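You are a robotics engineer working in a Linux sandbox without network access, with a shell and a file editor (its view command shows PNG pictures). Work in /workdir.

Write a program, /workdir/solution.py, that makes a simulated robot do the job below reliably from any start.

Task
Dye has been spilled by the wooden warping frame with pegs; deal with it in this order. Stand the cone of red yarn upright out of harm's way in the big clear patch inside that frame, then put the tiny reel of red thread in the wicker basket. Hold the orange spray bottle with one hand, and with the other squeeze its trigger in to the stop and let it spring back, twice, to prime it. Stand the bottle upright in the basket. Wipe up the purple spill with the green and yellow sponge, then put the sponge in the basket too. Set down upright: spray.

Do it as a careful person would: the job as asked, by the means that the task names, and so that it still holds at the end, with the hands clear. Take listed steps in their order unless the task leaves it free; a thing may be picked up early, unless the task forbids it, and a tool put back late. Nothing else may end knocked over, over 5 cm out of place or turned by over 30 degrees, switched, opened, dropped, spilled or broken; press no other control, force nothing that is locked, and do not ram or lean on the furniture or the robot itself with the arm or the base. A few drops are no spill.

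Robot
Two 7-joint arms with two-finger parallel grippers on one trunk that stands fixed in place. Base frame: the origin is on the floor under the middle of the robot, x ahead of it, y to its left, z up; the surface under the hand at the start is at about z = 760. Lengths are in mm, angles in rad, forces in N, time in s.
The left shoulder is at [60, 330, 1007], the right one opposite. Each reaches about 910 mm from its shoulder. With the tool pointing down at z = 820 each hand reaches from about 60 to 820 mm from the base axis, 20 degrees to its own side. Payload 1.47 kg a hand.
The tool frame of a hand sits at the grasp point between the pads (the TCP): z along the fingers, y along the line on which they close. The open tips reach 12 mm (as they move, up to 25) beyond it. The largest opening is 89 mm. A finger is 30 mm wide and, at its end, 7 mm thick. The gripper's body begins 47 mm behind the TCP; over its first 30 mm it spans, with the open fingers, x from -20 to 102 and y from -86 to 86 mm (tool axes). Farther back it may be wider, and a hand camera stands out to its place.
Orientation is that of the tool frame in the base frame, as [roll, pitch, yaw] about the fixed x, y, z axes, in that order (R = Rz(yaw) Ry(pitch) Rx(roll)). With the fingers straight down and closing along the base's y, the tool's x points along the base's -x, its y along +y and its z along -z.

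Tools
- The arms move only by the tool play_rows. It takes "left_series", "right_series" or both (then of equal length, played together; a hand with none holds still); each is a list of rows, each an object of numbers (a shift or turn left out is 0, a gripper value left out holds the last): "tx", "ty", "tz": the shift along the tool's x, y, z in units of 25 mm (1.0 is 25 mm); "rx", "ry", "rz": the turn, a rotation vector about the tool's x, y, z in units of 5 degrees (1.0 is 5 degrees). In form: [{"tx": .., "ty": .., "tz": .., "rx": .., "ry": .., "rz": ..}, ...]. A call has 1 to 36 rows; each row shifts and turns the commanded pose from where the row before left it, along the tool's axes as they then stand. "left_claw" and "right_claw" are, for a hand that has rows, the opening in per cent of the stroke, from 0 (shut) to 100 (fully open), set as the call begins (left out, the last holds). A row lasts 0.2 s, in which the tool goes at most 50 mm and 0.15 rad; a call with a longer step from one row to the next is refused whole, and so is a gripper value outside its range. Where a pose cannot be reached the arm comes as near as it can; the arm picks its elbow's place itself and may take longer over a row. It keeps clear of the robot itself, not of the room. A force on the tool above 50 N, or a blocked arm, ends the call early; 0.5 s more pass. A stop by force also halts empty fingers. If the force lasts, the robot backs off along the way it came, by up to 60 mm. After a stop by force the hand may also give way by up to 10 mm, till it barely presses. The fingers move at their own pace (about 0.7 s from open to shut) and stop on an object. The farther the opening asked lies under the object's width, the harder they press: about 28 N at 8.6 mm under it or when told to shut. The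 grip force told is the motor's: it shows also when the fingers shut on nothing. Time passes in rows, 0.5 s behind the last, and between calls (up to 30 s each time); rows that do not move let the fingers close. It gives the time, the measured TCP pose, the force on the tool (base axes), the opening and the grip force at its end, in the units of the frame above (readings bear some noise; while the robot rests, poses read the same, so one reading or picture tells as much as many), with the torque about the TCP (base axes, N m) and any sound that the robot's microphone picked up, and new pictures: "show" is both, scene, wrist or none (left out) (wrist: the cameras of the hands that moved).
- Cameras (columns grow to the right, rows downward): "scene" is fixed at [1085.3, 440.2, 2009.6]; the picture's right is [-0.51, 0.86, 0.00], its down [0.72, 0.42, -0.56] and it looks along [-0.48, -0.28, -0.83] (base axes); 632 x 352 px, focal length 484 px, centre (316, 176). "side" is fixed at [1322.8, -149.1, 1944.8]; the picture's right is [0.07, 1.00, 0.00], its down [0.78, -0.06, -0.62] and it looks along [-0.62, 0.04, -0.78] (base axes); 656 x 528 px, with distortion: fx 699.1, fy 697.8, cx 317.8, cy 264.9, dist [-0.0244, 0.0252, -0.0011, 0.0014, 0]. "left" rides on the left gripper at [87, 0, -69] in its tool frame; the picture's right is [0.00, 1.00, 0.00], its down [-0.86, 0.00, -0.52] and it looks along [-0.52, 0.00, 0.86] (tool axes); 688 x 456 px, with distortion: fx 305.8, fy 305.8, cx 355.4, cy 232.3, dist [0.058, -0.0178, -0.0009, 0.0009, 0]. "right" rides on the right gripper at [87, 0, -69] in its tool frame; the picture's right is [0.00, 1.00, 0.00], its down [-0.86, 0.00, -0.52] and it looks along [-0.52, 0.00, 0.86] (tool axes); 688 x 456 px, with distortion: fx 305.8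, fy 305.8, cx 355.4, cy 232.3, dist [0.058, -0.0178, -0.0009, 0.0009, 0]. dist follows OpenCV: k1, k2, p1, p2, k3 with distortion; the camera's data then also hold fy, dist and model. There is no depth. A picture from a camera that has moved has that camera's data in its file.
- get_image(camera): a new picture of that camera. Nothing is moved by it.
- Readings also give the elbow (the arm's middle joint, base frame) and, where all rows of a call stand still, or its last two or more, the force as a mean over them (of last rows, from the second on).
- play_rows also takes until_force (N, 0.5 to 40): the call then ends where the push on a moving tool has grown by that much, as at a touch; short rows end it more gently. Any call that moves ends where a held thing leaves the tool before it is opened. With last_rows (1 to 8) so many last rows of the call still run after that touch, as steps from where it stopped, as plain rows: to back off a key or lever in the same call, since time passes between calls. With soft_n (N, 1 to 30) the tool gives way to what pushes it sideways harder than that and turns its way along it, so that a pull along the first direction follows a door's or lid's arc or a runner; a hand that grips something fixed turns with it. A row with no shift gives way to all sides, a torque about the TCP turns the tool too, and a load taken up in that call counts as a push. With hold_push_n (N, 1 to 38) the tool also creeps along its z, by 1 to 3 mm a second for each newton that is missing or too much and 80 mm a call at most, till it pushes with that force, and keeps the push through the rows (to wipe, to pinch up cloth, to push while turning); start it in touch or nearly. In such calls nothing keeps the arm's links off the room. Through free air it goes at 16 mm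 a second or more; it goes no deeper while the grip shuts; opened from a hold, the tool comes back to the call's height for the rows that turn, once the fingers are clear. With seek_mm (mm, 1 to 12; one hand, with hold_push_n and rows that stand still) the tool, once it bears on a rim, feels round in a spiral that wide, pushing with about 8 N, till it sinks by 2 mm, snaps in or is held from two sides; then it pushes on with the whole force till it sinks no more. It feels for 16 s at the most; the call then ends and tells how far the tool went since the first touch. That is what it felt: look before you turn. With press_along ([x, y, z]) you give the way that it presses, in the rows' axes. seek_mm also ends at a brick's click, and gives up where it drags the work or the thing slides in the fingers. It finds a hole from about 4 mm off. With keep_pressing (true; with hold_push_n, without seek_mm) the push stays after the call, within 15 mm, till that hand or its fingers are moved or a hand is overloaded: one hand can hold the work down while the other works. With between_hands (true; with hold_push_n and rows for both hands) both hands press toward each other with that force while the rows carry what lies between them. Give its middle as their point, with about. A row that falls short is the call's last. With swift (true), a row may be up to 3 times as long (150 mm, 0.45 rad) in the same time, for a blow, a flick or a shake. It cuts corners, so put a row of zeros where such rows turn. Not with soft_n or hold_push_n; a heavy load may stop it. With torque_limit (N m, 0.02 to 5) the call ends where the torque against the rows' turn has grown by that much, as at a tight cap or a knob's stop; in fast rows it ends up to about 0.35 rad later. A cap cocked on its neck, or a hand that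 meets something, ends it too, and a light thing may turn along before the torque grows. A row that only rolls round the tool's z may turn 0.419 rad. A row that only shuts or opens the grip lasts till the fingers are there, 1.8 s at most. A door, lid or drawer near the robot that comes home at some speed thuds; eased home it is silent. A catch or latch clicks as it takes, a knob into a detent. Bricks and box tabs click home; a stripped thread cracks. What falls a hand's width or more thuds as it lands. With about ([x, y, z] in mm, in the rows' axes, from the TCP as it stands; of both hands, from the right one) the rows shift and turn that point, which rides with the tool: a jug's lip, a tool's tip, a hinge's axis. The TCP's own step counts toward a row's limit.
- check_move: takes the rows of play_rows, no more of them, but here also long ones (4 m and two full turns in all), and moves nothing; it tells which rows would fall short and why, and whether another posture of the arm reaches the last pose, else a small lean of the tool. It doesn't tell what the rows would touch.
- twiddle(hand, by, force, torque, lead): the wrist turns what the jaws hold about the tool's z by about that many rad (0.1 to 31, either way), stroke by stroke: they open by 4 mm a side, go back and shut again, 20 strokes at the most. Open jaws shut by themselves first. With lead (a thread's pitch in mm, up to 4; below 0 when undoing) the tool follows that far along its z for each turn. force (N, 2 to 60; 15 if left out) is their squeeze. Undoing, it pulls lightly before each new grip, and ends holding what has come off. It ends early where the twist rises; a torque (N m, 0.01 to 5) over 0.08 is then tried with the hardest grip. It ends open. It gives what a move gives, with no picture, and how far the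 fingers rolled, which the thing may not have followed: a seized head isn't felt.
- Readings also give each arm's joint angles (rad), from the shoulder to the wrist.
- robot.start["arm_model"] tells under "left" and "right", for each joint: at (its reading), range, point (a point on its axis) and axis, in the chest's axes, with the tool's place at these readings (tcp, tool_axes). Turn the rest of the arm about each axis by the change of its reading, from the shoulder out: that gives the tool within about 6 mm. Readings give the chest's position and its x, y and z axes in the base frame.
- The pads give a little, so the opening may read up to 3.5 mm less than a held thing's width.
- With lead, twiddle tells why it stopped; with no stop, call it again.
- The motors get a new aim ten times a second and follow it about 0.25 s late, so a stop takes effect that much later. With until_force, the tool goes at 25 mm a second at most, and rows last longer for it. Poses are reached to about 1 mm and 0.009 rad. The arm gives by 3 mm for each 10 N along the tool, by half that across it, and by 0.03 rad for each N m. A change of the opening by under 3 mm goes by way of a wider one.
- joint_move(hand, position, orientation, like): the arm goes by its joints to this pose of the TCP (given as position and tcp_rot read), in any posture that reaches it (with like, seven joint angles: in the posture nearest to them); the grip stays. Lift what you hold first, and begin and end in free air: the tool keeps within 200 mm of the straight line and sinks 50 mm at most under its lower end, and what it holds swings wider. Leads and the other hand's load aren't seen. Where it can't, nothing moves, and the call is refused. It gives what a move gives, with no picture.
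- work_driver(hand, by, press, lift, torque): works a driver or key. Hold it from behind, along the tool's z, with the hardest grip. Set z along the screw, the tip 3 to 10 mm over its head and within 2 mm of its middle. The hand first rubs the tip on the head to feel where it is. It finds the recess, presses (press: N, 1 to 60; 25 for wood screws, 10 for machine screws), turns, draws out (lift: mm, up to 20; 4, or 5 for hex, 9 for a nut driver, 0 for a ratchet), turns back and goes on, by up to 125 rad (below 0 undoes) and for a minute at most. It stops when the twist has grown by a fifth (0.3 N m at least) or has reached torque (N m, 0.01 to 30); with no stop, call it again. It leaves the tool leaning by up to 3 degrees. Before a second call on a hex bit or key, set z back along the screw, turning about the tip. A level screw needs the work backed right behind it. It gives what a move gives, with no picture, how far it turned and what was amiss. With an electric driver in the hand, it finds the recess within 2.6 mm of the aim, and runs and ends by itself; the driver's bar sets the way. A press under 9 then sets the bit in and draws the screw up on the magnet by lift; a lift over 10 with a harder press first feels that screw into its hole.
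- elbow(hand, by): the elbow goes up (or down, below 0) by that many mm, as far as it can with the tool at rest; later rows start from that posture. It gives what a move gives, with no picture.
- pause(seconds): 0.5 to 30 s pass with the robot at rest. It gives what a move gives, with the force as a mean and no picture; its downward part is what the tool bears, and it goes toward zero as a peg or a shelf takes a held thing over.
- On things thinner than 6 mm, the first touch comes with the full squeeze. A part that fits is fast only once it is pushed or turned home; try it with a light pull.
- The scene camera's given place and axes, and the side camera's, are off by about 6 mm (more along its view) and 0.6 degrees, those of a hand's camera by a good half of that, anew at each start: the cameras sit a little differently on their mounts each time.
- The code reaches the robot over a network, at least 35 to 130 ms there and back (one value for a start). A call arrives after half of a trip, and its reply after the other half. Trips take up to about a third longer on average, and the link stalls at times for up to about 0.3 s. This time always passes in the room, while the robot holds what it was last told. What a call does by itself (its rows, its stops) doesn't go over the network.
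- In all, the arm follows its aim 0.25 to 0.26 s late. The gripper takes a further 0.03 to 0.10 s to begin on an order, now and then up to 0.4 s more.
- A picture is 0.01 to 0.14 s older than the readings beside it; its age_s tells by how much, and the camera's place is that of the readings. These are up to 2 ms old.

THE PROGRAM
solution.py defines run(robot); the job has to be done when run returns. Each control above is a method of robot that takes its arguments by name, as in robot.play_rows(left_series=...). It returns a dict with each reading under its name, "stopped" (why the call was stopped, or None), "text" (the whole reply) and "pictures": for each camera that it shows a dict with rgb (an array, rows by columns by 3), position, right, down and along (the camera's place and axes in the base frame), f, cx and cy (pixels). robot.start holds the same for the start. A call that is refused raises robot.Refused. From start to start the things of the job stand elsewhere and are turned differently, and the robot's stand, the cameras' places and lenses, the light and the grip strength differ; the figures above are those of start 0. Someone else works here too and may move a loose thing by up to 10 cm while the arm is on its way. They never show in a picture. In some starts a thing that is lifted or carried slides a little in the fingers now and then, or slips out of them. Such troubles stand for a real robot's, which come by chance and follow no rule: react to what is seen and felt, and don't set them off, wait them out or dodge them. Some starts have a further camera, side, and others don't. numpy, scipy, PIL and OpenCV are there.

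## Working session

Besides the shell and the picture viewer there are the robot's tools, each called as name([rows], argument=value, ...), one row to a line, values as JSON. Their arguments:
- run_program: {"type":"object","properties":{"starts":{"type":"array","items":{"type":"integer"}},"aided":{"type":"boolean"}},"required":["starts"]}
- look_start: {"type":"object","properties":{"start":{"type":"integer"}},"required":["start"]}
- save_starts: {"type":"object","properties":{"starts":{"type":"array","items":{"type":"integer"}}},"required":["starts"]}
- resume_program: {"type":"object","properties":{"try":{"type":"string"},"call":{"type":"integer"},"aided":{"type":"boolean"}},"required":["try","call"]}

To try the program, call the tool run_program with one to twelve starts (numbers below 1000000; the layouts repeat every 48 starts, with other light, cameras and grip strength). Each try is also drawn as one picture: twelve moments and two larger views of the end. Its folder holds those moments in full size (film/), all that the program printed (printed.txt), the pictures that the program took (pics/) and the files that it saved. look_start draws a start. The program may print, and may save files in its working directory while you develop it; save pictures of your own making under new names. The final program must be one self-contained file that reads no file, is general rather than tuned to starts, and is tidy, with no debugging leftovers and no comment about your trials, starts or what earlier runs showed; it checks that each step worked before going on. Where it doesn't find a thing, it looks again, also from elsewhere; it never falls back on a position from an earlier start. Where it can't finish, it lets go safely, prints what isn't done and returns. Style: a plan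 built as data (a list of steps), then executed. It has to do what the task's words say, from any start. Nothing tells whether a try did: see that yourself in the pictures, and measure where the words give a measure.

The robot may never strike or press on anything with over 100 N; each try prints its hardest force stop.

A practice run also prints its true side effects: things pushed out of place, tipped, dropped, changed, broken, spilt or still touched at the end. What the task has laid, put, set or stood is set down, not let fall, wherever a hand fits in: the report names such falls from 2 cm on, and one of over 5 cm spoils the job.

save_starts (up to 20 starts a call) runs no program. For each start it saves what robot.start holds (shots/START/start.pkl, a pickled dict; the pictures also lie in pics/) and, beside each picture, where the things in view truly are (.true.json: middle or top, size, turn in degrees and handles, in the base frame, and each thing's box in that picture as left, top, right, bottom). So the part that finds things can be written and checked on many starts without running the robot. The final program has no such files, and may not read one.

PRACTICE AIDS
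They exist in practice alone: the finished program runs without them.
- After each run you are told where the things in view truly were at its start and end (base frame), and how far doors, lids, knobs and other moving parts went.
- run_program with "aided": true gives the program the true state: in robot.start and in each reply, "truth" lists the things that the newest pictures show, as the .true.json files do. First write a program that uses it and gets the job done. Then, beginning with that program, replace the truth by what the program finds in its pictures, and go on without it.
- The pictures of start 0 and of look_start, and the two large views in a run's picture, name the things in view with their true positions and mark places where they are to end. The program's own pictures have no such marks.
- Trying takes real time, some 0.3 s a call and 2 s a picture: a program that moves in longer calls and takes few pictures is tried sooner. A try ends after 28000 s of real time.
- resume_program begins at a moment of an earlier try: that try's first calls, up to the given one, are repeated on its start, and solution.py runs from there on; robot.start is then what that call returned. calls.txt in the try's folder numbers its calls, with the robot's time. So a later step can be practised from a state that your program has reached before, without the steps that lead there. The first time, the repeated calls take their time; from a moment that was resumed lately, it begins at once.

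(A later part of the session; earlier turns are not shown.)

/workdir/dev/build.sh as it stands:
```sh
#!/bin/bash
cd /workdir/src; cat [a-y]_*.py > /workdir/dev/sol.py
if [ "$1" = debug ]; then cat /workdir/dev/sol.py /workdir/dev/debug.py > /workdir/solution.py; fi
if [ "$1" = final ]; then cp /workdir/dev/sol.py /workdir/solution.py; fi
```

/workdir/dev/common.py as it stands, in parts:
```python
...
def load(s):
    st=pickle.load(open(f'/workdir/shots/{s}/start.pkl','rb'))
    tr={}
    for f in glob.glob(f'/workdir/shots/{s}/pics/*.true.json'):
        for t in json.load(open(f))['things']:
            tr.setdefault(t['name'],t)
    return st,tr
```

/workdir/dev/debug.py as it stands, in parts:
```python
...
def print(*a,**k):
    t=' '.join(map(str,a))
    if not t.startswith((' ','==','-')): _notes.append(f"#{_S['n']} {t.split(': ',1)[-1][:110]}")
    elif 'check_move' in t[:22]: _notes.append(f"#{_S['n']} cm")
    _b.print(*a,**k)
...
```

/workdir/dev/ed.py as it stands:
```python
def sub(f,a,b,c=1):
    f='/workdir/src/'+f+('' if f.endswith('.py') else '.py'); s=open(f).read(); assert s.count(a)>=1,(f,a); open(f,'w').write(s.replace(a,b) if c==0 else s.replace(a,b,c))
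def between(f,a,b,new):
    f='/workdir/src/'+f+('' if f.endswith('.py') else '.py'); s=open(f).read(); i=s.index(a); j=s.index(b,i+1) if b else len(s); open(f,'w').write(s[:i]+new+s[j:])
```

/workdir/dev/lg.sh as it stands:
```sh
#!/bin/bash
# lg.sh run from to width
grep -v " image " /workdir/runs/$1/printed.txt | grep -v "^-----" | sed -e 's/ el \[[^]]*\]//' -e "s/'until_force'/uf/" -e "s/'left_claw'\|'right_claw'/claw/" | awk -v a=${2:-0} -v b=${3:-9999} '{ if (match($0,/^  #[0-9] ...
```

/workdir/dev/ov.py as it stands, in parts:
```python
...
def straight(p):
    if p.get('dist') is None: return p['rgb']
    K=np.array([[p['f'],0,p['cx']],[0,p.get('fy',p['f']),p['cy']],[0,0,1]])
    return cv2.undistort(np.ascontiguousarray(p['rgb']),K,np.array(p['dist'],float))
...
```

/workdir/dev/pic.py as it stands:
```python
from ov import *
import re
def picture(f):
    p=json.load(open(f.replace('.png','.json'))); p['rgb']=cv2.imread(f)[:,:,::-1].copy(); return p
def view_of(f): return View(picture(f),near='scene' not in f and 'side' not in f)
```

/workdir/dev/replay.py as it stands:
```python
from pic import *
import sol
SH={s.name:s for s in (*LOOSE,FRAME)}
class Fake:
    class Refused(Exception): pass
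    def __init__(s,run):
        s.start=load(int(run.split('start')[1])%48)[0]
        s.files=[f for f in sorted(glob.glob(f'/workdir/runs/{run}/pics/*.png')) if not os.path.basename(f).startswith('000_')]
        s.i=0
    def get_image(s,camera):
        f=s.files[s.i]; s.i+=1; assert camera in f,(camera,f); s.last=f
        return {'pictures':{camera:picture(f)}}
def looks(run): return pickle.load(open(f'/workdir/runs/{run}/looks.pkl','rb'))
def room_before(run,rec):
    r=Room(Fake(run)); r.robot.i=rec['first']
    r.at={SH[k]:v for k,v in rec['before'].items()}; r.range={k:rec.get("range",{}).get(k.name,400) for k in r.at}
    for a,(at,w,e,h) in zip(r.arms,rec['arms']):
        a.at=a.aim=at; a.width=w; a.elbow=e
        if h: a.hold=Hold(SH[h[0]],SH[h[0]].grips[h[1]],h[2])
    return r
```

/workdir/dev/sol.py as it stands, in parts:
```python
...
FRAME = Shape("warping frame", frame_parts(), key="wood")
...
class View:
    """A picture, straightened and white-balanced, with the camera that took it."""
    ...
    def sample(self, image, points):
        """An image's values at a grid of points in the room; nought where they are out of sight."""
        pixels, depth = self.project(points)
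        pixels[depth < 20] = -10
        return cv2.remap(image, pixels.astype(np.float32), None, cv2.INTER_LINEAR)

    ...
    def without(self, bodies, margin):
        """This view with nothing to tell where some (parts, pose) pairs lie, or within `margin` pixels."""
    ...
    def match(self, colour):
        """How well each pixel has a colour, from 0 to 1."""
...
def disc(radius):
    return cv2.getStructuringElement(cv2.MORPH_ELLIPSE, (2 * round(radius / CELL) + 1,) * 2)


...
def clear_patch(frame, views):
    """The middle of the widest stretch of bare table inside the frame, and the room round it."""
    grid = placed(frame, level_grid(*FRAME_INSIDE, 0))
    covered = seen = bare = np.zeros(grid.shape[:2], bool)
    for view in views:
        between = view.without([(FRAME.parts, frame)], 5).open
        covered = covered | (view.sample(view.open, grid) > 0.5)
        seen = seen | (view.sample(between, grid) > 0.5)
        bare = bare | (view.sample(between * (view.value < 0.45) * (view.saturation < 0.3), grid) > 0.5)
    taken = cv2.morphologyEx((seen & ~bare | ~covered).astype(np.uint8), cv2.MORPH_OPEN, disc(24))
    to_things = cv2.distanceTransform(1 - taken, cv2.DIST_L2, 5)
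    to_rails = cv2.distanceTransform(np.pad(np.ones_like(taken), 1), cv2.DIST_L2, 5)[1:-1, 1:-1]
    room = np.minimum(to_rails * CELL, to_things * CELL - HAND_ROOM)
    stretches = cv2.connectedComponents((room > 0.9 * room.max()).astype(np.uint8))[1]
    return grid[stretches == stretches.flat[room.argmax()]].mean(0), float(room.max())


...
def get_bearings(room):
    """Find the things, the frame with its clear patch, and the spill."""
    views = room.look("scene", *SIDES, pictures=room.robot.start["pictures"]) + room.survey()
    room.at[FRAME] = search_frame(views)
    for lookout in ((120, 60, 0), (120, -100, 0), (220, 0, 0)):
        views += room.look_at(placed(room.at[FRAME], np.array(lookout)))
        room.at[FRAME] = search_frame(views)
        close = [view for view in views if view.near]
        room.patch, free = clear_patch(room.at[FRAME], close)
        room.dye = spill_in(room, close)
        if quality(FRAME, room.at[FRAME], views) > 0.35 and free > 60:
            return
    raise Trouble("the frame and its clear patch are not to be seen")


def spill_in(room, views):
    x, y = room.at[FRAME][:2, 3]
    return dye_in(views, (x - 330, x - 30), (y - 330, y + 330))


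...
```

View /workdir/dev/r.png

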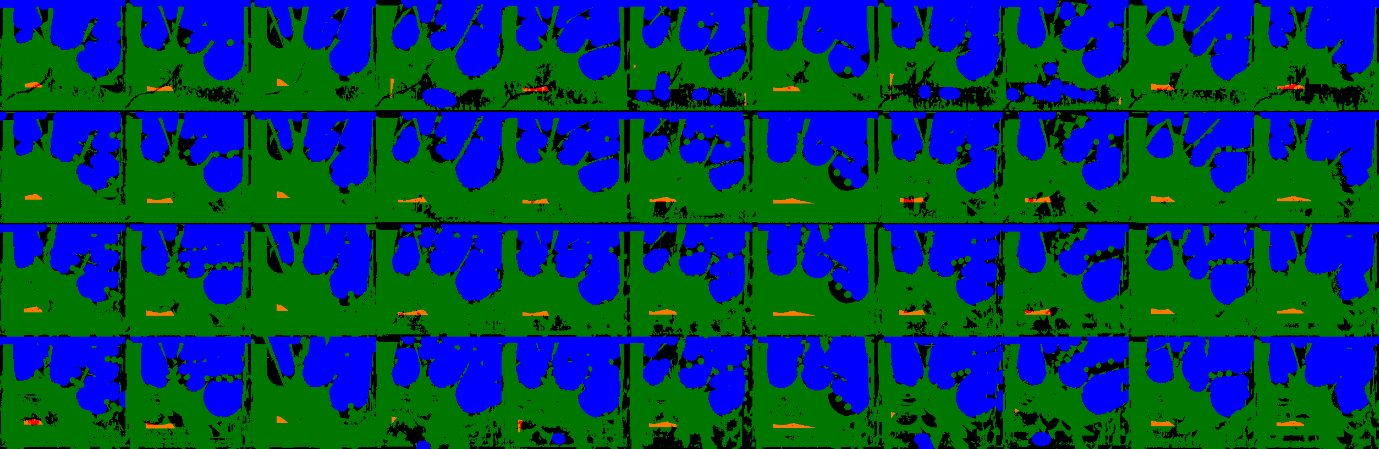

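```bash
cd /workdir/dev; python3 - <<'EOF'
import json,glob
f=glob.glob('/workdir/shots/41/pics/*scene.true.json')+glob.glob('/workdir/shots/41/*scene.true.json')
d=json.load(open(f[0])); 
for t in (d if isinstance(d,list) else d.get('things',d)):
    if 'space' in t['name']: print(t)
EOF
cat > /tmp/e1.py <<'EOF'
from ed import *
between('e_find','''    covered = seen = bare''','''    to_things =''','''    bare = np.zeros(grid.shape[:2], bool)
    for view in views:  # the table glares here and there, but nothing stands where any view sees past to it
        table = view.without([(FRAME.parts, frame)], 4).open * (view.value < 0.36) * (view.saturation < 0.3)
        bare |= np.any([view.sample(table, grid + height * Z) > 0.5 for height in (0, 50, 100)], axis=0)
    taken = cv2.morphologyEx((~bare).astype(np.uint8), cv2.MORPH_OPEN, disc(22))
''')
sub('i_steps','''        close = [view for view in views if view.near]
        room.patch, free = clear_patch(room.at[FRAME], close)
        room.dye = spill_in(room, close)
''','''        room.patch, free = clear_patch(room.at[FRAME], views)
        room.dye = spill_in(room, [view for view in views if view.near])
''')
EOF
PYTHONPATH=. python3 /tmp/e1.py; bash build.sh debug; sed -n '/^def clear_patch/,/^def dye_in/p' sol.py; tail -1 ../runs/023_start47/printed.txt | cut -c1-300; ./lg.sh 023_start47 190 252 200
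```

```text
{'name': 'space inside the warping board', 'top': [800.0, 120.0, 760.0], 'size': [170.0, 140.0], 'yaw': -90.0}
def clear_patch(frame, views):
    """The middle of the widest stretch of bare table inside the frame, and the room round it."""
    grid = placed(frame, level_grid(*FRAME_INSIDE, 0))
    bare = np.zeros(grid.shape[:2], bool)
    for view in views:  # the table glares here and there, but nothing stands where any view sees past to it
        table = view.without([(FRAME.parts, frame)], 4).open * (view.value < 0.36) * (view.saturation < 0.3)
        bare |= np.any([view.sample(table, grid + height * Z) > 0.5 for height in (0, 50, 100)], axis=0)
    taken = cv2.morphologyEx((~bare).astype(np.uint8), cv2.MORPH_OPEN, disc(22))
    to_things = cv2.distanceTransform(1 - taken, cv2.DIST_L2, 5)
    to_rails = cv2.distanceTransform(np.pad(np.ones_like(taken), 1), cv2.DIST_L2, 5)[1:-1, 1:-1]
    room = np.minimum(to_rails * CELL, to_things * CELL - HAND_ROOM)
    stretches = cv2.connectedComponents((room > 0.9 * room.max()).astype(np.uint8))[1]
    return grid[stretches == stretches.flat[room.argmax()]].mean(0), float(room.max())


def dye_in(views, xs, ys):
#232 the reel of red thread is not to be seen | #252 CRASH KeyError(<<run_path>.Shape object at 0x7f66e25682d0>) lies_in_basket:1447 <confirm:1498 <carry_out:1702 
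 #192 t=422 l 17r at [362,230,1020] tilt 15 w 84.0 g 0 F [-0.3,0.7,0.7] [move <travel] 
 look ('left',) 0.1s: bottle[351,253,880] e[-1,-1,0] a-1; basket[397,221,804] e[3,-4,0] a0; sponge[410,202,784] e[1,-3,0] a1 
 #194 t=426 l 17r at [349,510,1100] tilt 0 w 84.0 g 0 F [0.3,0.6,0.2] [move <travel] 
 look ('scene','left','right') 0.6s: bottle[351,253,880] e[-1,-1,0] a-1; basket[397,221,804] e[3,-4,0] a0; sponge[410,202,784] e[1,-3,0] a1 
 #199 t=432 l 17r at [711,135,1057] tilt 30 w 84.0 g 0 F [0.3,-0.9,0.1] [move <travel] 
 look ('left',) 0.0s: cone[817,102,847] e[0,-1,0] 
 #201 t=437 l 17r at [350,510,1100] tilt 0 w 84.0 g 0 F [0.1,0.1,-0.6] [move <travel] 
 look ('scene','left','right') 0.6s: bottle[351,253,880] e[-1,-1,0] a-1; basket[397,221,804] e[3,-4,0] a0; sponge[410,202,784] e[1,-3,0] a1 
 look ('scene','left','right') 0.6s: bottle[351,253,880] e[-1,-1,0] a-1; basket[397,221,804] e[3,-4,0] a0; sponge[410,202,784] e[1,-3,0] a1 
 #209 t=444 l 18r at [295,226,1070] tilt 15 w 84.0 g 0 F [0.6,-0.2,-0.2] [move <travel] 
 look ('left',) 0.1s: bottle[351,253,880] e[-1,-1,0] a-1; basket[397,221,804] e[3,-4,0] a0; sponge[410,202,784] e[1,-3,0] a1 
 #211 t=449 l 18r at [348,510,1100] tilt 0 w 84.0 g 0 F [0.9,-0.4,-0.5] [move <travel] 
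 #213 t=453 r 18r at [372,-165,1070] tilt 15 w 89.0 g 0 F [0.1,-0.5,-1.1] [move <travel] 
 look ('right',) 0.0s: 
 #215 t=458 r 18r at [350,-512,1100] tilt 0 w 89.0 g 0 F [0.5,0.4,0.1] [move <travel] 
 #217 t=463 l 18r at [373,165,1070] tilt 15 w 84.0 g 0 F [-1.1,1.2,-0.1] [move <travel] 
 look ('left',) 0.1s: bottle[351,253,880] e[-1,-1,0] a-1; basket[397,221,804] e[3,-4,0] a0; sponge[410,202,784] e[1,-3,0] a1 
 #219 t=467 l 18r at [349,510,1100] tilt 0 w 84.0 g 0 F [0.2,-0.4,0.4] [move <travel] 
 #221 t=471 r 13r at [371,-440,1071] tilt 15 w 89.0 g 0 F [0.2,-0.2,-0.2] [move <travel] 
 look ('right',) 0.0s: 
 #224 t=474 r 10r at [570,-255,1071] tilt 15 w 89.0 g 0 F [0.1,0.8,0.4] [move <travel] 
 look ('right',) 0.2s: basket[387,235,804] e[-7,10,0] a1 
 #226 t=479 r 16r at [350,-511,1101] tilt 0 w 89.0 g 0 F [0.0,0.9,-0.1] [move <travel] 
 #228 t=483 l 17r at [571,207,1072] tilt 15 w 84.0 g 0 F [-0.4,-0.1,-0.3] [move <travel] 
 look ('left',) 0.1s: bottle[351,253,880] e[-1,-1,0] a-1; basket[393,226,804] e[-1,1,0] a-1; sponge[410,202,784] e[1,-3,0] a1 
 #231 t=487 l 12r at [264,26,1070] tilt 15 w 84.0 g 0 F [0.3,0.0,0.3] [move <travel] 
 look ('left',) 0.5s: bottle[353,257,880] e[1,3,0] a-2; basket[393,226,804] e[-1,1,0] a-1; sponge[410,202,784] e[1,-3,0] a1 
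see that all is still in place: the reel of red thread is not to be seen
 #234 t=490 l 9r at [359,237,1021] tilt 15 w 84.0 g 0 F [1.0,0.0,0.0] [move <travel] 
 look ('left',) 0.1s: bottle[352,253,880] e[0,-1,0] a-1; basket[397,220,804] e[3,-5,0] a-0; sponge[410,202,784] e[1,-3,0] a1 
 #236 t=495 l 17r at [349,511,1100] tilt 0 w 84.0 g 0 F [-0.1,-0.2,-0.4] [move <travel] 
 look ('scene','left','right') 0.6s: bottle[352,253,880] e[0,-1,0] a-1; basket[397,220,804] e[3,-5,0] a-0; sponge[410,202,784] e[1,-3,0] a1 
 look ('scene','left','right') 0.6s: bottle[352,253,880] e[0,-1,0] a-1; basket[397,220,804] e[3,-5,0] a-0; sponge[410,202,784] e[1,-3,0] a1 
 #244 t=502 l 17r at [363,231,1019] tilt 15 w 84.0 g 0 F [-0.3,0.6,0.1] [move <travel] 
 look ('left',) 0.1s: bottle[351,253,880] e[-1,-1,0] a-0; basket[397,220,804] e[3,-5,0] a-0; sponge[410,202,784] e[1,-3,0] a0 
 #246 t=507 l 17r at [348,510,1101] tilt 0 w 84.0 g 0 F [0.9,0.9,-0.2] [move <travel] 
 look ('scene','left','right') 0.6s: bottle[351,253,880] e[-1,-1,0] a-0; basket[397,220,804] e[3,-5,0] a-0; sponge[410,202,784] e[1,-3,0] a0 
 #251 t=513 l 17r at [710,135,1057] tilt 30 w 84.0 g 0 F [-0.4,0.1,0.2] [move <travel] 
 look ('left',) 0.1s: cone[817,102,847] e[0,-1,0] 
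CRASH KeyError(<<run_path>.Shape object at 0x7f66e25682d0>) lies_in_basket:1447 <confirm:1498 <carry_out:1702 <carry_out:1811 <<lambda>:1723 <run:1723 <run:1815
#232 the reel of red thread is not to be seen | #252 CRASH KeyError(<<run_path>.Shape object at 0x7f66e25682d0>) lies_in_basket:1447 <confirm:1498 <carry_out:1702 
```

```bash
cd /workdir/dev; ./lg.sh 023_start47 40 191 400 | grep -o "^ #[0-9]* \|reel[^;]*\|basket[^;]*\|==.*" | tr '\n' ' ' | sed 's/#[0-9]*  \(#[0-9]*  \)*\(#[0-9]* \)/\2/g' | fold -w 220; python3 - <<'EOF'
import pickle,numpy as np
L=pickle.load(open('/workdir/runs/023_start47/looks.pkl','rb'))
last=None
for r in L:
    a=r['before'].get('reel of red thread'); t=r['truth'].get('thread spool')
    s=(None if a is None else a[:3,3].round().tolist(), t and t['centre'])
    if s!=last: print(r['n'],s); last=s
EOF
ls ../runs/023_start47/pics | tail -8
```

```text
 #40   #41  basket[400,228,804] e[2,4,0] a1 reel[293,-114,782] e[0,-2,0]   #43   #44   #45  reel[292,-114,782] e[-1,-2,0]   #47  reel[291,-113,782] e[-2,-1,0]   #49   #50   #52  basket[393,222,804] e[-5,-2,0] a-0 reel*[3
58,192,878] e[0,-1,-1]   #55   #56   #57   #58   #59  basket[393,222,804] e[-5,-2,0] a-0 reel[349,187,790] e[-3,-1,0]  == prime the spray bottle  #61   #62  basket[393,222,804] e[-5,-2,0] a-0 reel[349,187,790] e[-3,-1,0]
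   #67   #68   #70   #71   #73   #75   #76   #78  basket[393,222,804] e[-5,-2,0] a-0  #81   #82   #83   #84  basket[393,222,804] e[-5,-2,0] a-0  #86   #88   #89  basket[393,222,804] e[-5,-2,0] a-0  #91   #92   #94   #96 
  #97   #98   #99   #100   #102   #103   #104   #105   #106   #108   #109   #111   #112   #114   #115  == stand the spray bottle in the basket basket[393,222,804] e[-5,-2,0] a-0 reel[349,187,790] e[-3,-1,0]   #120  baske
t[393,222,804] e[-5,-2,0] a-0  #123   #124   #125   #126   #127  basket[397,226,804] e[3,1,0] a-1 reel[349,187,790] e[1,-1,0]  == wipe up the spill  #129   #131  basket[397,226,804] e[3,1,0] a-1 reel[349,187,790] e[1,-1,
0]  basket[397,226,804] e[3,1,0] a-1   #134  basket[397,226,804] e[3,1,0] a-1  #139   #140  basket[397,226,804] e[3,1,0] a-1  #142   #143   #144  basket[388,231,804] e[-6,6,0] a1  #146   #148   #149   #150   #151   #152 
  #153   #154   #155   #156   #157   #158   #159   #160   #161   #162   #163   #165  == put the sponge in the basket basket[388,231,804] e[-6,6,0] a1 reel[323,214,790] e[-25,26,0]   #172  basket[396,219,804] e[2,-6,0] a-
0  #175  basket[396,220,804] e[2,-5,0] a-0  #178   #179   #180   #181   #182   #184  basket[396,220,804] e[2,-5,0] a-0 == see that all is still in place  #186   #187  basket[396,220,804] e[2,-5,0] a-0 0 (None, [293.0, -112.0, 781.0])
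7 ([289.0, -114.0, 760.0], [293.0, -112.0, 781.0])
23 ([286.0, -118.0, 760.0], [293.0, -112.0, 781.0])
28 ([284.0, -120.0, 760.0], [293.0, -112.0, 781.0])
46 ([293.0, -114.0, 760.0], [293.0, -112.0, 781.0])
48 ([292.0, -114.0, 760.0], [293.0, -112.0, 781.0])
53 ([291.0, -113.0, 760.0], [358.0, 193.0, 879.0])
60 ([350.0, 186.0, 768.0], [352.0, 188.0, 789.0])
65 ([349.0, 187.0, 768.0], [352.0, 188.0, 789.0])
128 ([349.0, 187.0, 768.0], [348.0, 188.0, 789.0])
173 ([323.0, 214.0, 768.0], [348.0, 188.0, 789.0])
185 ([323.0, 214.0, 768.0], [347.0, 187.0, 789.0])
235 (None, [347.0, 187.0, 789.0])
280_scene.json
280_scene.png
281_left.json
281_left.png
282_right.json
282_right.png
285_left.json
285_left.png
```

```bash
cd /workdir/dev; ./lg.sh 023_start44 44 104 210; cat q11.py
```

```text
 #45 t=108 l 2r {claw: 67.4} at [352,510,1102] tilt 0 w 60.1 g 0 F [-0.6,0.2,0.6] [fingers <take] 
 #46 t=113 l 22r at [293,-132,1028] tilt 20 w 60.1 g 0 F [-0.3,-0.7,-0.2] [move <travel] 
 look ('left',) 0.1s: sponge[320,42,776] e[-3,1,0] a0; reel[300,-133,782] e[-2,-2,0] 
 #48 t=114 l 1r at [297,-128,1029] tilt 20 w 60.1 g 0 F [-0.5,0.0,-0.3] [move <come_to] 
 #49 t=122 l 36r {uf: 6.0} at [298,-126,852] tilt 20 w 60.1 g 0 F [0.3,0.4,-0.5] [move <feel] 
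 look ('left',) 0.1s: reel[299,-133,782] e[-3,-2,0] 
 #51 t=125 l 10r {uf: 6.0} at [298,-127,808] tilt 20 w 60.1 g 0 F [0.0,0.0,0.9] [move <feel] 
 look ('left',) 0.0s: reel[299,-133,782] e[-3,-2,0] 
 #53 t=127 l 1r {uf: 6.0} at [296,-128,806] tilt 20 w 60.1 g 0 F [-1.0,-0.8,0.5] [move <feel] 
 #54 t=128 l 2r {claw: 0.0} at [296,-128,806] tilt 20 w 27.7 g 22 F [0.3,-0.6,-0.4] [fingers <take] 
 #55 t=130 l 3r at [297,-128,823] tilt 20 w 27.7 g 22 F [0.6,0.3,-0.7] [move <take_for] 
 #57 t=135 l 22r at [308,183,902] tilt 20 w 27.7 g 22 F [-0.2,-0.1,0.0] [move <travel] 
 look ('left',) 0.3s: basket[312,220,804] e[-38,4,0] a-1; sponge[320,42,776] e[-3,1,0] a0; reel*[304,180,878] e[0,0,0] 
 #60 t=138 l 5r at [272,188,902] tilt 20 w 27.7 g 22 F [-0.1,0.4,0.3] [move <travel] 
 look ('left',) 0.3s: basket[298,225,804] e[-52,9,0] a-9; sponge[320,38,776] e[-3,-3,0] a0; reel*[268,185,877] e[0,0,-1] 
 #63 t=141 l 5r at [254,199,902] tilt 20 w 27.7 g 22 F [-0.7,-0.9,-0.1] [move <travel] 
 #64 t=142 l 16r {uf: 4.0} at [255,199,896] tilt 20 w 27.7 g 21 F [0.6,-0.1,-0.9] [move <lower] TOUCH3
 #65 t=143 l 1r at [253,200,904] tilt 20 w 27.7 g 22 F [0.9,-0.4,-1.2] [move <lower] 
put the reel of red thread in the basket: the reel of red thread met something on its way down
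 look ('scene','left','right') 0.3s: cone[745,55,847] e[-2,0,0]; bottle[421,-432,872] e[3,3,0] a-1; basket[295,225,804] e[-55,9,0] a-21; sponge[320,38,776] e[-3,-3,0] a0; reel*[249,198,879] e[1,0,-1] 
 #70 t=149 l 18r at [310,177,903] tilt 20 w 27.7 g 22 F [-0.3,0.5,0.8] [move <travel] 
 look ('left',) 0.3s: basket[350,213,804] e[0,-3,0] a-0; sponge[320,40,776] e[-3,-1,0] a-2; reel*[311,172,878] e[0,0,-1] 
 #73 t=154 l 16r at [310,182,904] tilt 20 w 27.7 g 22 F [0.3,0.0,-0.5] [move <travel] 
 look ('left',) 0.3s: basket[314,221,804] e[-36,5,0] a-2; sponge[320,40,776] e[-3,-1,0] a-2; reel*[305,179,880] e[0,0,0] 
 #76 t=157 l 5r at [274,191,903] tilt 20 w 27.7 g 22 F [0.8,0.4,-0.7] [move <travel] 
 look ('left',) 0.3s: basket[290,222,804] e[-60,6,0] a2; sponge[320,40,776] e[-3,-1,0] a-2; reel*[270,188,879] e[1,0,0] 
 #79 t=159 l 4r at [252,190,904] tilt 20 w 27.7 g 22 F [0.2,0.9,0.0] [move <travel] 
 #80 t=161 l 16r {uf: 4.0} at [251,190,896] tilt 20 w 27.7 g 21 F [-0.1,0.2,0.5] [move <lower] TOUCH4
 #81 t=162 l 1r at [252,188,904] tilt 20 w 27.7 g 22 F [0.1,-0.1,0.1] [move <lower] 
put the reel of red thread in the basket: the reel of red thread met something on its way down
 look ('scene','left','right') 0.3s: cone[745,55,847] e[-2,0,0]; bottle[421,-432,872] e[3,3,0] a-1; basket[284,222,804] e[-66,6,0] a0; sponge[320,40,776] e[-3,-1,0] a-2; reel*[248,185,879] e[1,0,-1] 
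 #86 t=169 l 26r at [484,10,821] tilt 20 w 27.7 g 22 F [-0.1,0.1,-0.2] [move <travel] 
 look ('left',) 0.1s: reel*[488,8,796] e[0,1,-1] 
 #89 t=172 l 4r at [484,10,821] tilt 20 w 27.7 g 22 F [-0.2,0.3,-0.7] [move <travel] 
 #90 t=174 l 18r {uf: 3.0} at [484,11,806] tilt 20 w 27.7 g 22 F [0.4,-0.3,-0.2] [move <lower] TOUCH10
 #91 t=176 l 2r {claw: 67.4} at [484,11,806] tilt 20 w 60.5 g 0 F [-0.4,0.0,0.4] [fingers <let_go] 
 #92 t=180 l 15r at [484,12,1031] tilt 20 w 60.5 g 0 F [0.3,0.3,-0.5] [move <back_off] 
 look ('left',) 0.1s: basket[284,222,804] e[-66,6,0] a0; sponge[320,40,776] e[-3,-1,0] a-2; reel[486,6,782] e[-2,-2,0] 
 #94 t=187 l 19r at [351,511,1101] tilt 0 w 60.5 g 0 F [-0.1,0.3,0.6] [move <travel] 
 #96 t=188 r 2r {claw: 67.4} at [349,-510,1101] tilt 0 w 60.2 g 0 F [-0.4,-0.5,0.0] [fingers <take] 
 #97 t=194 r 21r at [480,4,1029] tilt 20 w 60.2 g 0 F [0.2,0.6,-0.4] [move <travel] 
 look ('right',) 0.3s: basket[349,214,804] e[-1,-2,0] a-0; sponge[320,40,776] e[-3,-1,0] a-2; reel[485,8,782] e[-3,0,0] 
 #99 t=195 r 1r at [482,4,1029] tilt 20 w 60.2 g 0 F [-0.6,0.4,0.4] [move <come_to] 
 #100 t=203 r 36r {uf: 6.0} at [481,5,853] tilt 20 w 60.2 g 0 F [-0.6,0.3,-0.2] [move <feel] 
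 look ('right',) 0.2s: sponge[324,40,776] e[1,-1,0] a0; reel[485,8,782] e[-3,0,0] 
 #102 t=206 r 10r {uf: 6.0} at [482,5,808] tilt 20 w 60.2 g 0 F [-0.1,0.2,-0.1] [move <feel] 
 look ('right',) 0.1s: reel[486,8,782] e[-2,0,0] 
 #104 t=209 r 2r {claw: 0.0} at [482,5,808] tilt 20 w 27.6 g 22 F [0.1,0.6,0.4] [fingers <take] 
from replay import *
import sys
run=sys.argv[1]; sh=SH[[k for k in SH if sys.argv[2] in k][0]]; ims=[]
for n in map(int,sys.argv[3:]):
    rec=[r for r in looks(run) if r['n']==n][0]
    room=room_before(run,rec); old=room.at.get(sh); i0=room.robot.i
    loc=room.locate; V=[]
    def l(s,views):
        if s is sh: V[:]=views
        loc(s,views)
    room.locate=l; room.look(*rec['cams']); new=room.at[sh]
    T=true_poses(rec['truth']).get(sh); row=[]
    for v,f in zip(V,room.robot.files[i0:]):
        u=room.unhidden(sh,old,[v])[0]
        print(n,f[-13:],*[f"{k} {u.score(sh,a):.0f} {np.round(u.agreement(sh,a),2)}" for k,a in (('old',old),('new',new),('true',T)) if a is not None], round(np.linalg.norm(v.origin-old[:3,3])))
        im=overlay(v,straight(picture(f)),[(sh,new)]); im[u.open<.5]//=2
        c=v.project(sh.centre(old)[None])[0][0].astype(int); r=60 if not v.near else 150
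        im=cv2.copyMakeBorder(im,900,900,900,900,cv2.BORDER_CONSTANT); c=np.clip(c,-600,1200)+900
        row.append(cv2.resize(im[c[1]-r:c[1]+r,c[0]-r:c[0]+r],(300,300)))
    print('  seen',sh in room.seen,(sh.centre(old)-sh.centre(T)).round() if T is not None else '',(sh.centre(new)-sh.centre(T)).round() if T is not None else '')
    ims+=row
while len(ims)%4: ims.append(ims[0]*0)
cv2.imwrite('r.png',np.vstack([np.hstack(ims[i:i+4]) for i in range(0,len(ims),4)]))
```

```bash
cd /workdir/dev; ./lg.sh 023_start46 44 100 330
```

```text
 #44 t=97 l 1r at [315,-220,1029] tilt 30 w 59.7 g 0 F [0.3,0.2,-0.8] [move <come_to] 
 #45 t=105 l 36r {uf: 6.0} at [316,-220,855] tilt 30 w 59.7 g 0 F [0.9,0.5,-1.0] [move <feel] 
 #46 t=107 l 1r {uf: 6.0} at [315,-219,850] tilt 30 w 59.7 g 0 F [0.9,0.2,-0.6] [move <feel] 
 look ('left',) 0.7s: bottle[316,-122,872] e[-2,-2,0] a9; reel[321,-218,782] e[-6,0,0] 
 #48 t=110 l 10r {uf: 6.0} at [316,-220,805] tilt 30 w 59.7 g 0 F [-0.1,0.3,-0.5] [move <feel] 
 look ('left',) 0.1s: reel[322,-218,782] e[-5,0,0] 
 #50 t=112 l 2r {claw: 0.0} at [316,-220,805] tilt 30 w 27.7 g 21 F [0.5,-0.8,0.3] [fingers <take] 
 #51 t=114 l 3r at [316,-220,822] tilt 30 w 27.7 g 21 F [-0.1,0.9,0.4] [move <take_for] 
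 #53 t=122 l 36r at [333,266,938] tilt 30 w 27.1 g 21 F [0.6,-0.7,-0.2] [move <travel] 
 #54 t=124 l 2r at [333,265,889] tilt 30 w 27.1 g 20 F [0.7,0.1,0.0] [move <travel] 
 look ('left',) 0.4s: basket[308,311,804] e[-2,5,0] a0; sponge[311,91,776] e[-2,8,0] a-1; reel*[336,258,865] e[-2,2,2] 
 #56 check_move left hand would fall short: row 4,5,6 (row 4: the arm would meet the robot's body; short by 10.0 mm and 0.0 rad; another posture of the arm reaches the last pose)
 #57 check_move left hand would fall short: row 4,5,6 (row 4: the arm would meet the robot's body; short by 13.0 mm and 0.0 rad; another posture of the arm reaches the last pose)
 #58 check_move left hand would fall short: row 4,5,6 (row 4: the arm would meet the robot's body; short by 14.0 mm and 0.0 rad; another posture of the arm reaches the last pose)
 #59 check_move left hand would fall short: row 3,4,5,6 (row 3: the arm would meet the robot's body; short by 6.0 mm and 0.14 rad; another posture of the arm reaches the last pose)
 #60 elbow {'hand': 'left','by': 312.79999999999995} -> [-59,603,979] 
 #61 check_move left hand would fall short: row 4,5,6 (row 4: the arm would meet the robot's body; short by 9.0 mm and 0.0 rad; another posture of the arm reaches the last pose)
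 #62 check_move left hand would fall short: row 4,5,6 (row 4: the arm would meet the robot's body; short by 13.0 mm and 0.0 rad; another posture of the arm reaches the last pose)
 #63 check_move left hand would fall short: row 4,5,6 (row 4: the arm would meet the robot's body; short by 14.0 mm and 0.0 rad; another posture of the arm reaches the last pose)
 #64 check_move left hand would fall short: row 3,4,5,6 (row 3: the arm would meet the robot's body; short by 6.0 mm and 0.14 rad; another posture of the arm reaches the last pose)
put the reel of red thread in the basket: there is no way to set the reel of red thread down
 look ('scene','left','right') 0.3s: cone[687,120,847] e[-5,4,-1]; bottle[316,-122,872] e[-2,-2,0] a9; basket[308,311,804] e[-2,5,0] a0; sponge[311,91,776] e[-2,8,0] a-1; reel*[337,258,865] e[-1,2,2] 
 #68 check_move left hand would fall short: row 5,6 (row 5: the arm would meet the robot's body; short by 76.0 mm and 0.0 rad; another posture of the arm reaches the last pose)
 #69 check_move left hand would fall short: row 5,6 (row 5: the arm would meet the robot's body; short by 76.0 mm and 0.0 rad; another posture of the arm reaches the last pose)
 #70 check_move left hand would fall short: row 4,5,6 (row 4: the arm would meet the robot's body; short by 14.0 mm and 0.0 rad; another posture of the arm reaches the last pose)
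 #71 check_move left hand would fall short: row 3,4,5,6,7,8,9 (row 3: the arm would meet the robot's body; short by 19.0 mm and 0.454 rad; another posture of the arm reaches the last pose)
 #72 elbow {'hand': 'left','by': 312.79999999999995} -> [-59,603,979] 
 #73 check_move left hand would fall short: row 5,6 (row 5: the arm would meet the robot's body; short by 76.0 mm and 0.0 rad; another posture of the arm reaches the last pose)
 #74 check_move left hand would fall short: row 5,6 (row 5: the arm would meet the robot's body; short by 76.0 mm and 0.0 rad; another posture of the arm reaches the last pose)
 #75 check_move left hand would fall short: row 4,5,6 (row 4: the arm would meet the robot's body; short by 14.0 mm and 0.0 rad; another posture of the arm reaches the last pose)
 #76 check_move left hand would fall short: row 3,4,5,6,7,8,9 (row 3: the arm would meet the robot's body; short by 19.0 mm and 0.454 rad; another posture of the arm reaches the last pose)
put the reel of red thread in the basket: there is no way to set the reel of red thread down
 look ('scene','left','right') 0.3s: cone[687,120,847] e[-5,4,-1]; bottle[316,-122,872] e[-2,-2,0] a9; basket[308,311,804] e[-2,5,0] a0; sponge[311,91,776] e[-2,8,0] a-1; reel*[337,258,865] e[-1,2,2] 
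 #81 t=141 l 22r at [430,63,820] tilt 30 w 27.1 g 20 F [0.1,0.0,-0.1] [move <travel] 
 look ('left',) 0.1s: reel*[438,65,797] e[-2,-2,3] 
 #84 t=143 l 4r at [430,65,820] tilt 30 w 27.1 g 21 F [0.3,-1.2,-0.8] [move <travel] 
 #85 t=145 l 18r {uf: 3.0} at [429,64,808] tilt 30 w 27.1 g 20 F [-0.2,0.4,0.2] [move <lower] TOUCH8
 #86 t=147 l 2r {claw: 67.4} at [429,64,807] tilt 30 w 60.3 g 0 F [0.1,-0.1,0.6] [fingers <let_go] 
 #87 t=151 l 15r at [431,65,1030] tilt 30 w 60.3 g 0 F [0.7,-0.6,0.4] [move <back_off] 
 look ('left',) 0.1s: basket[308,311,804] e[-2,5,0] a0; sponge[311,91,776] e[-2,8,0] a-1; reel[432,68,782] e[-8,1,0] 
 #90 t=154 l 2r {claw: 67.4} at [431,65,1030] tilt 30 w 60.3 g 0 F [0.5,0.3,0.1] [fingers <take] 
 #91 t=156 l 7r at [428,70,1030] tilt 20 w 60.3 g 0 F [-0.3,0.8,-0.7] [move <travel] 
 look ('left',) 0.1s: bottle[316,-122,872] e[-2,-2,0] a9; sponge[311,91,776] e[-2,8,0] a-1; reel[434,71,782] e[-6,4,0] 
 #93 t=157 l 1r at [430,73,1030] tilt 20 w 60.3 g 0 F [0.7,-0.3,-0.5] [move <come_to] 
 #94 t=165 l 36r {uf: 6.0} at [430,72,849] tilt 20 w 60.3 g 0 F [0.2,-0.7,-0.2] [move <feel] 
 look ('left',) 0.2s: sponge[307,87,776] e[-6,4,0] a1; reel[434,70,782] e[-6,3,0] 
 #96 t=169 l 10r {uf: 6.0} at [430,71,805] tilt 20 w 60.3 g 0 F [-0.1,0.8,-0.5] [move <feel] 
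 look ('left',) 0.1s: reel[434,70,782] e[-6,2,0] 
 #98 t=170 l 2r {claw: 0.0} at [430,72,805] tilt 20 w 27.5 g 21 F [1.0,0.3,0.2] [fingers <take] 
 #99 t=172 l 3r at [430,72,822] tilt 20 w 27.5 g 21 F [-0.6,-0.3,0.1] [move <take_for] 
```

```bash
cd /workdir/dev; python3 - <<'EOF'
import pickle
print([ (r['n'],r['cams']) for r in pickle.load(open('/workdir/runs/023_start44/looks.pkl','rb')) if 55<r['n']<85])
EOF
python3 q11.py 023_start44 basket 58 61 68 71 74; grep -o "^  #[0-9]* t=[0-9]* l .*el \[[^]]*\]" ../runs/023_start46/printed.txt | sed -E 's/t=.* at / /; s/ tilt.* el / /' | awk '{printf "%s;", $0}' | sed 's/, /,/g; s/  */ /g' | cut -c1-3000
```

```text
[(58, ('left',)), (61, ('left',)), (68, ('scene', 'left', 'right')), (71, ('left',)), (74, ('left',)), (77, ('left',)), (84, ('scene', 'left', 'right'))]
58 /071_left.png old 37137 [0.94 0.83] new 43459 [0.83 0.79] true 35810 [0.95 0.83] 260
  seen True [-3. -1. -0.] [-38.   4.  -0.]
61 /075_left.png old 22713 [0.76 0.83] new 25670 [0.74 0.87] true 18355 [0.93 0.55] 261
  seen True [-38.   4.  -0.] [-52.   9.  -0.]
68 080_scene.png old 3362 [0.91 0.73] new 3201 [0.89 0.75] true 5142 [0.98 0.94] 1112
68 /081_left.png old 20056 [0.73 0.83] new 22433 [0.74 0.79] true 15590 [0.94 0.46] 262
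68 082_right.png old 1797 [0.79 0.65] new 1722 [0.77 0.59] true 3046 [0.99 0.74] 919
  seen True [-52.   9.  -0.] [-55.   9.  -0.]
71 /085_left.png old 20407 [0.74 0.83] new 57445 [0.9  0.79] true 55716 [0.9  0.79] 260
  seen True [-55.   9.  -0.] [ 0. -3. -0.]
74 /089_left.png old 33675 [0.91 0.83] new 42842 [0.84 0.76] true 35157 [0.95 0.83] 262
  seen True [ 0. -3. -0.] [-36.   5.  -0.]
 #1 [350,510,1101] [-5,282,1293]; #2 [350,510,1101] [-5,282,1293]; #9 [599,105,1057] [105,308,1300]; #11 [349,511,1102] [-8,278,1291]; #16 [349,510,1102] [-8,278,1291]; #17 [459,96,1030] [11,318,1301]; #19 [450,104,1029] [-6,320,1299]; #20 [451,104,956] [19,318,1300]; #22 [450,104,910] [48,311,1303]; #24 [457,101,910] [56,312,1302]; #25 [457,101,911] [54,312,1304]; #26 [457,102,927] [43,312,1306]; #28 [692,117,924] [242,303,1242]; #31 [692,117,924] [243,301,1244]; #32 [692,117,911] [244,302,1240]; #33 [692,117,911] [244,302,1240]; #34 [691,116,1031] [221,301,1256]; #36 [348,510,1100] [-22,304,1291]; #41 [348,510,1100] [-22,304,1291]; #42 [321,-218,1029] [189,174,1224]; #44 [315,-220,1029] [186,170,1224]; #45 [316,-220,855] [222,157,1186]; #46 [315,-219,850] [225,154,1184]; #48 [316,-220,805] [233,146,1163]; #50 [316,-220,805] [233,146,1163]; #51 [316,-220,822] [231,150,1169]; #53 [333,266,938] [-18,611,957]; #54 [333,265,889] [-59,603,979]; #81 [430,63,820] [193,346,1274]; #84 [430,65,820] [194,348,1276]; #85 [429,64,808] [205,341,1266]; #86 [429,64,807] [205,341,1266]; #87 [431,65,1030] [154,428,1271]; #90 [431,65,1030] [154,426,1273]; #91 [428,70,1030] [189,486,1229]; #93 [430,73,1030] [187,486,1227]; #94 [430,72,849] [218,464,1220]; #96 [430,71,805] [239,449,1214]; #98 [430,72,805] [239,449,1214]; #99 [430,72,822] [234,451,1219]; #101 [332,266,903] [-11,617,1030]; #104 [332,265,903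] [-11,617,1030]; #105 [332,266,829] [-19,616,979]; #106 [331,266,813] [-15,595,901]; #107 [331,266,813] [-15,595,901]; #108 [332,268,1030] [57,626,1050]; #110 [350,510,1100] [-56,491,1233]; #116 [350,510,1100] [-53,393,1276]; #117 [303,-121,1047] [78,267,1296]; #119 [302,-115,1047] [81,285,1300]; #120 [302,-115,1019] [82,280,1300]; #122 [301,-115,974] [78,270,1298]; #124 [301,-115,974] [80,270,1298]; #125 [301,-115,991] [82,275,1297]; #126 [315,-106,993] [79,279,1300]; #127 [315,-106,993] [79,279,1300]; #128 [315,-106,993] [84,279,1298]; #129 [315,-106,992] [84,279,1298]; #130 [314,-106,1030] [84,282,1299]; #132 [344,312,1042] [21,567,1182]; #134 [350,510,1100] [-56,488,1232]; #140 [349,510,1101] [-51,384,1278]; #141 [317,-107,1044] [87,282,1301]; #143 [317,-106,1044] [84,282,1299]; #144 [317,-106,1019] [86,280,1301]; #146 [317,-107,974] [81,269,1301]; #148 [317,-107,975] [84,265,1296]; #149 [318,-108,993] [84,274,1298]; #150 [325,-101,993] [85,276,1299]; #151 [326,-102,993] [85,274,1299]; #152 [326,-102,993] [85,275,1300]; #153 [325,-101,1030] [86,284,1298]; #155 [345,306,1041] [21,562,1194]; #157 [349,510,1099] [-59,484,1232]; #163 [350,509,1100] [-51,376,1280]; #164 [324,-101,1044] [82,281,1300]; #166 [324,-100,1044] [88,287,1299]; #167 [324,-100,1019] [86,283,1300]; #169 [325,-100,975] [84,270,1296]; #171 [325,-101,975] [84,270,1296]; #172 [326,-101,992] [82,276,1298]; #173 [400,-51,992] [92,274,1299]; #188 [314,-72,992] [96,322,1302]; #191 [312,-76,993] [95,320,1303]; #192 [311,-76,990] [97,320,1300]; #193 [312,-76,991] [94,321,1302]; #194 [312,-76,1030] [97,33
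```

View /workdir/dev/r.png

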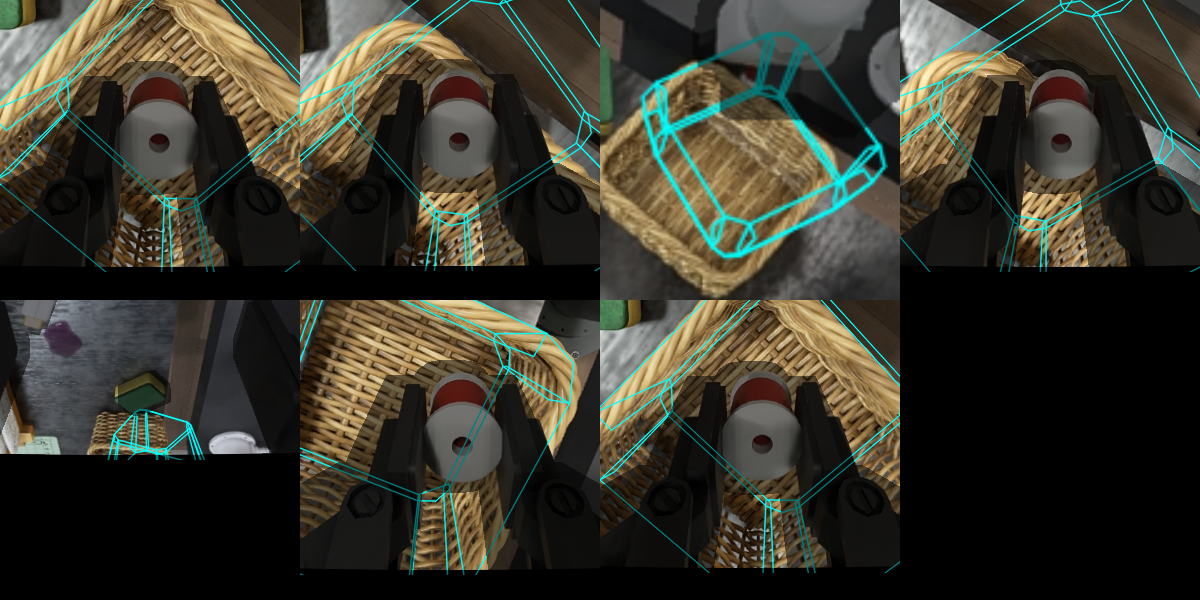

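```bash
cd /workdir/dev; cat > q17.py <<'EOF'
from replay import *
fs=['023_start44/pics/071_left.png','023_start44/pics/075_left.png']+[sorted(glob.glob(f'/workdir/runs/023_start{n}/pics/*_left.png'))[-1].split('runs/')[1] for n in (41,42)]+['023_start44/pics/080_scene.png']
rows=[]
for f in fs:
    p=picture('/workdir/runs/'+f); v=View(p,'scene' not in f)
    s=4 if v.near else 2
    m=cv2.GaussianBlur(v.value,(0,0),s); rough=cv2.GaussianBlur(np.abs(v.value-m),(0,0),s)/m
    a=[straight(p),np.dstack([v.match('wicker')*255]*3),np.dstack([np.clip(rough/0.12,0,1)*255]*3)]
    if v.near: a[2][...,0]=(rough>0.04)*255
    rows.append(np.hstack([cv2.resize(x.astype(np.uint8),(400,250)) for x in a]))
cv2.imwrite('r.png',np.vstack(rows))
EOF
python3 q17.py
```

```text
(no output)
```

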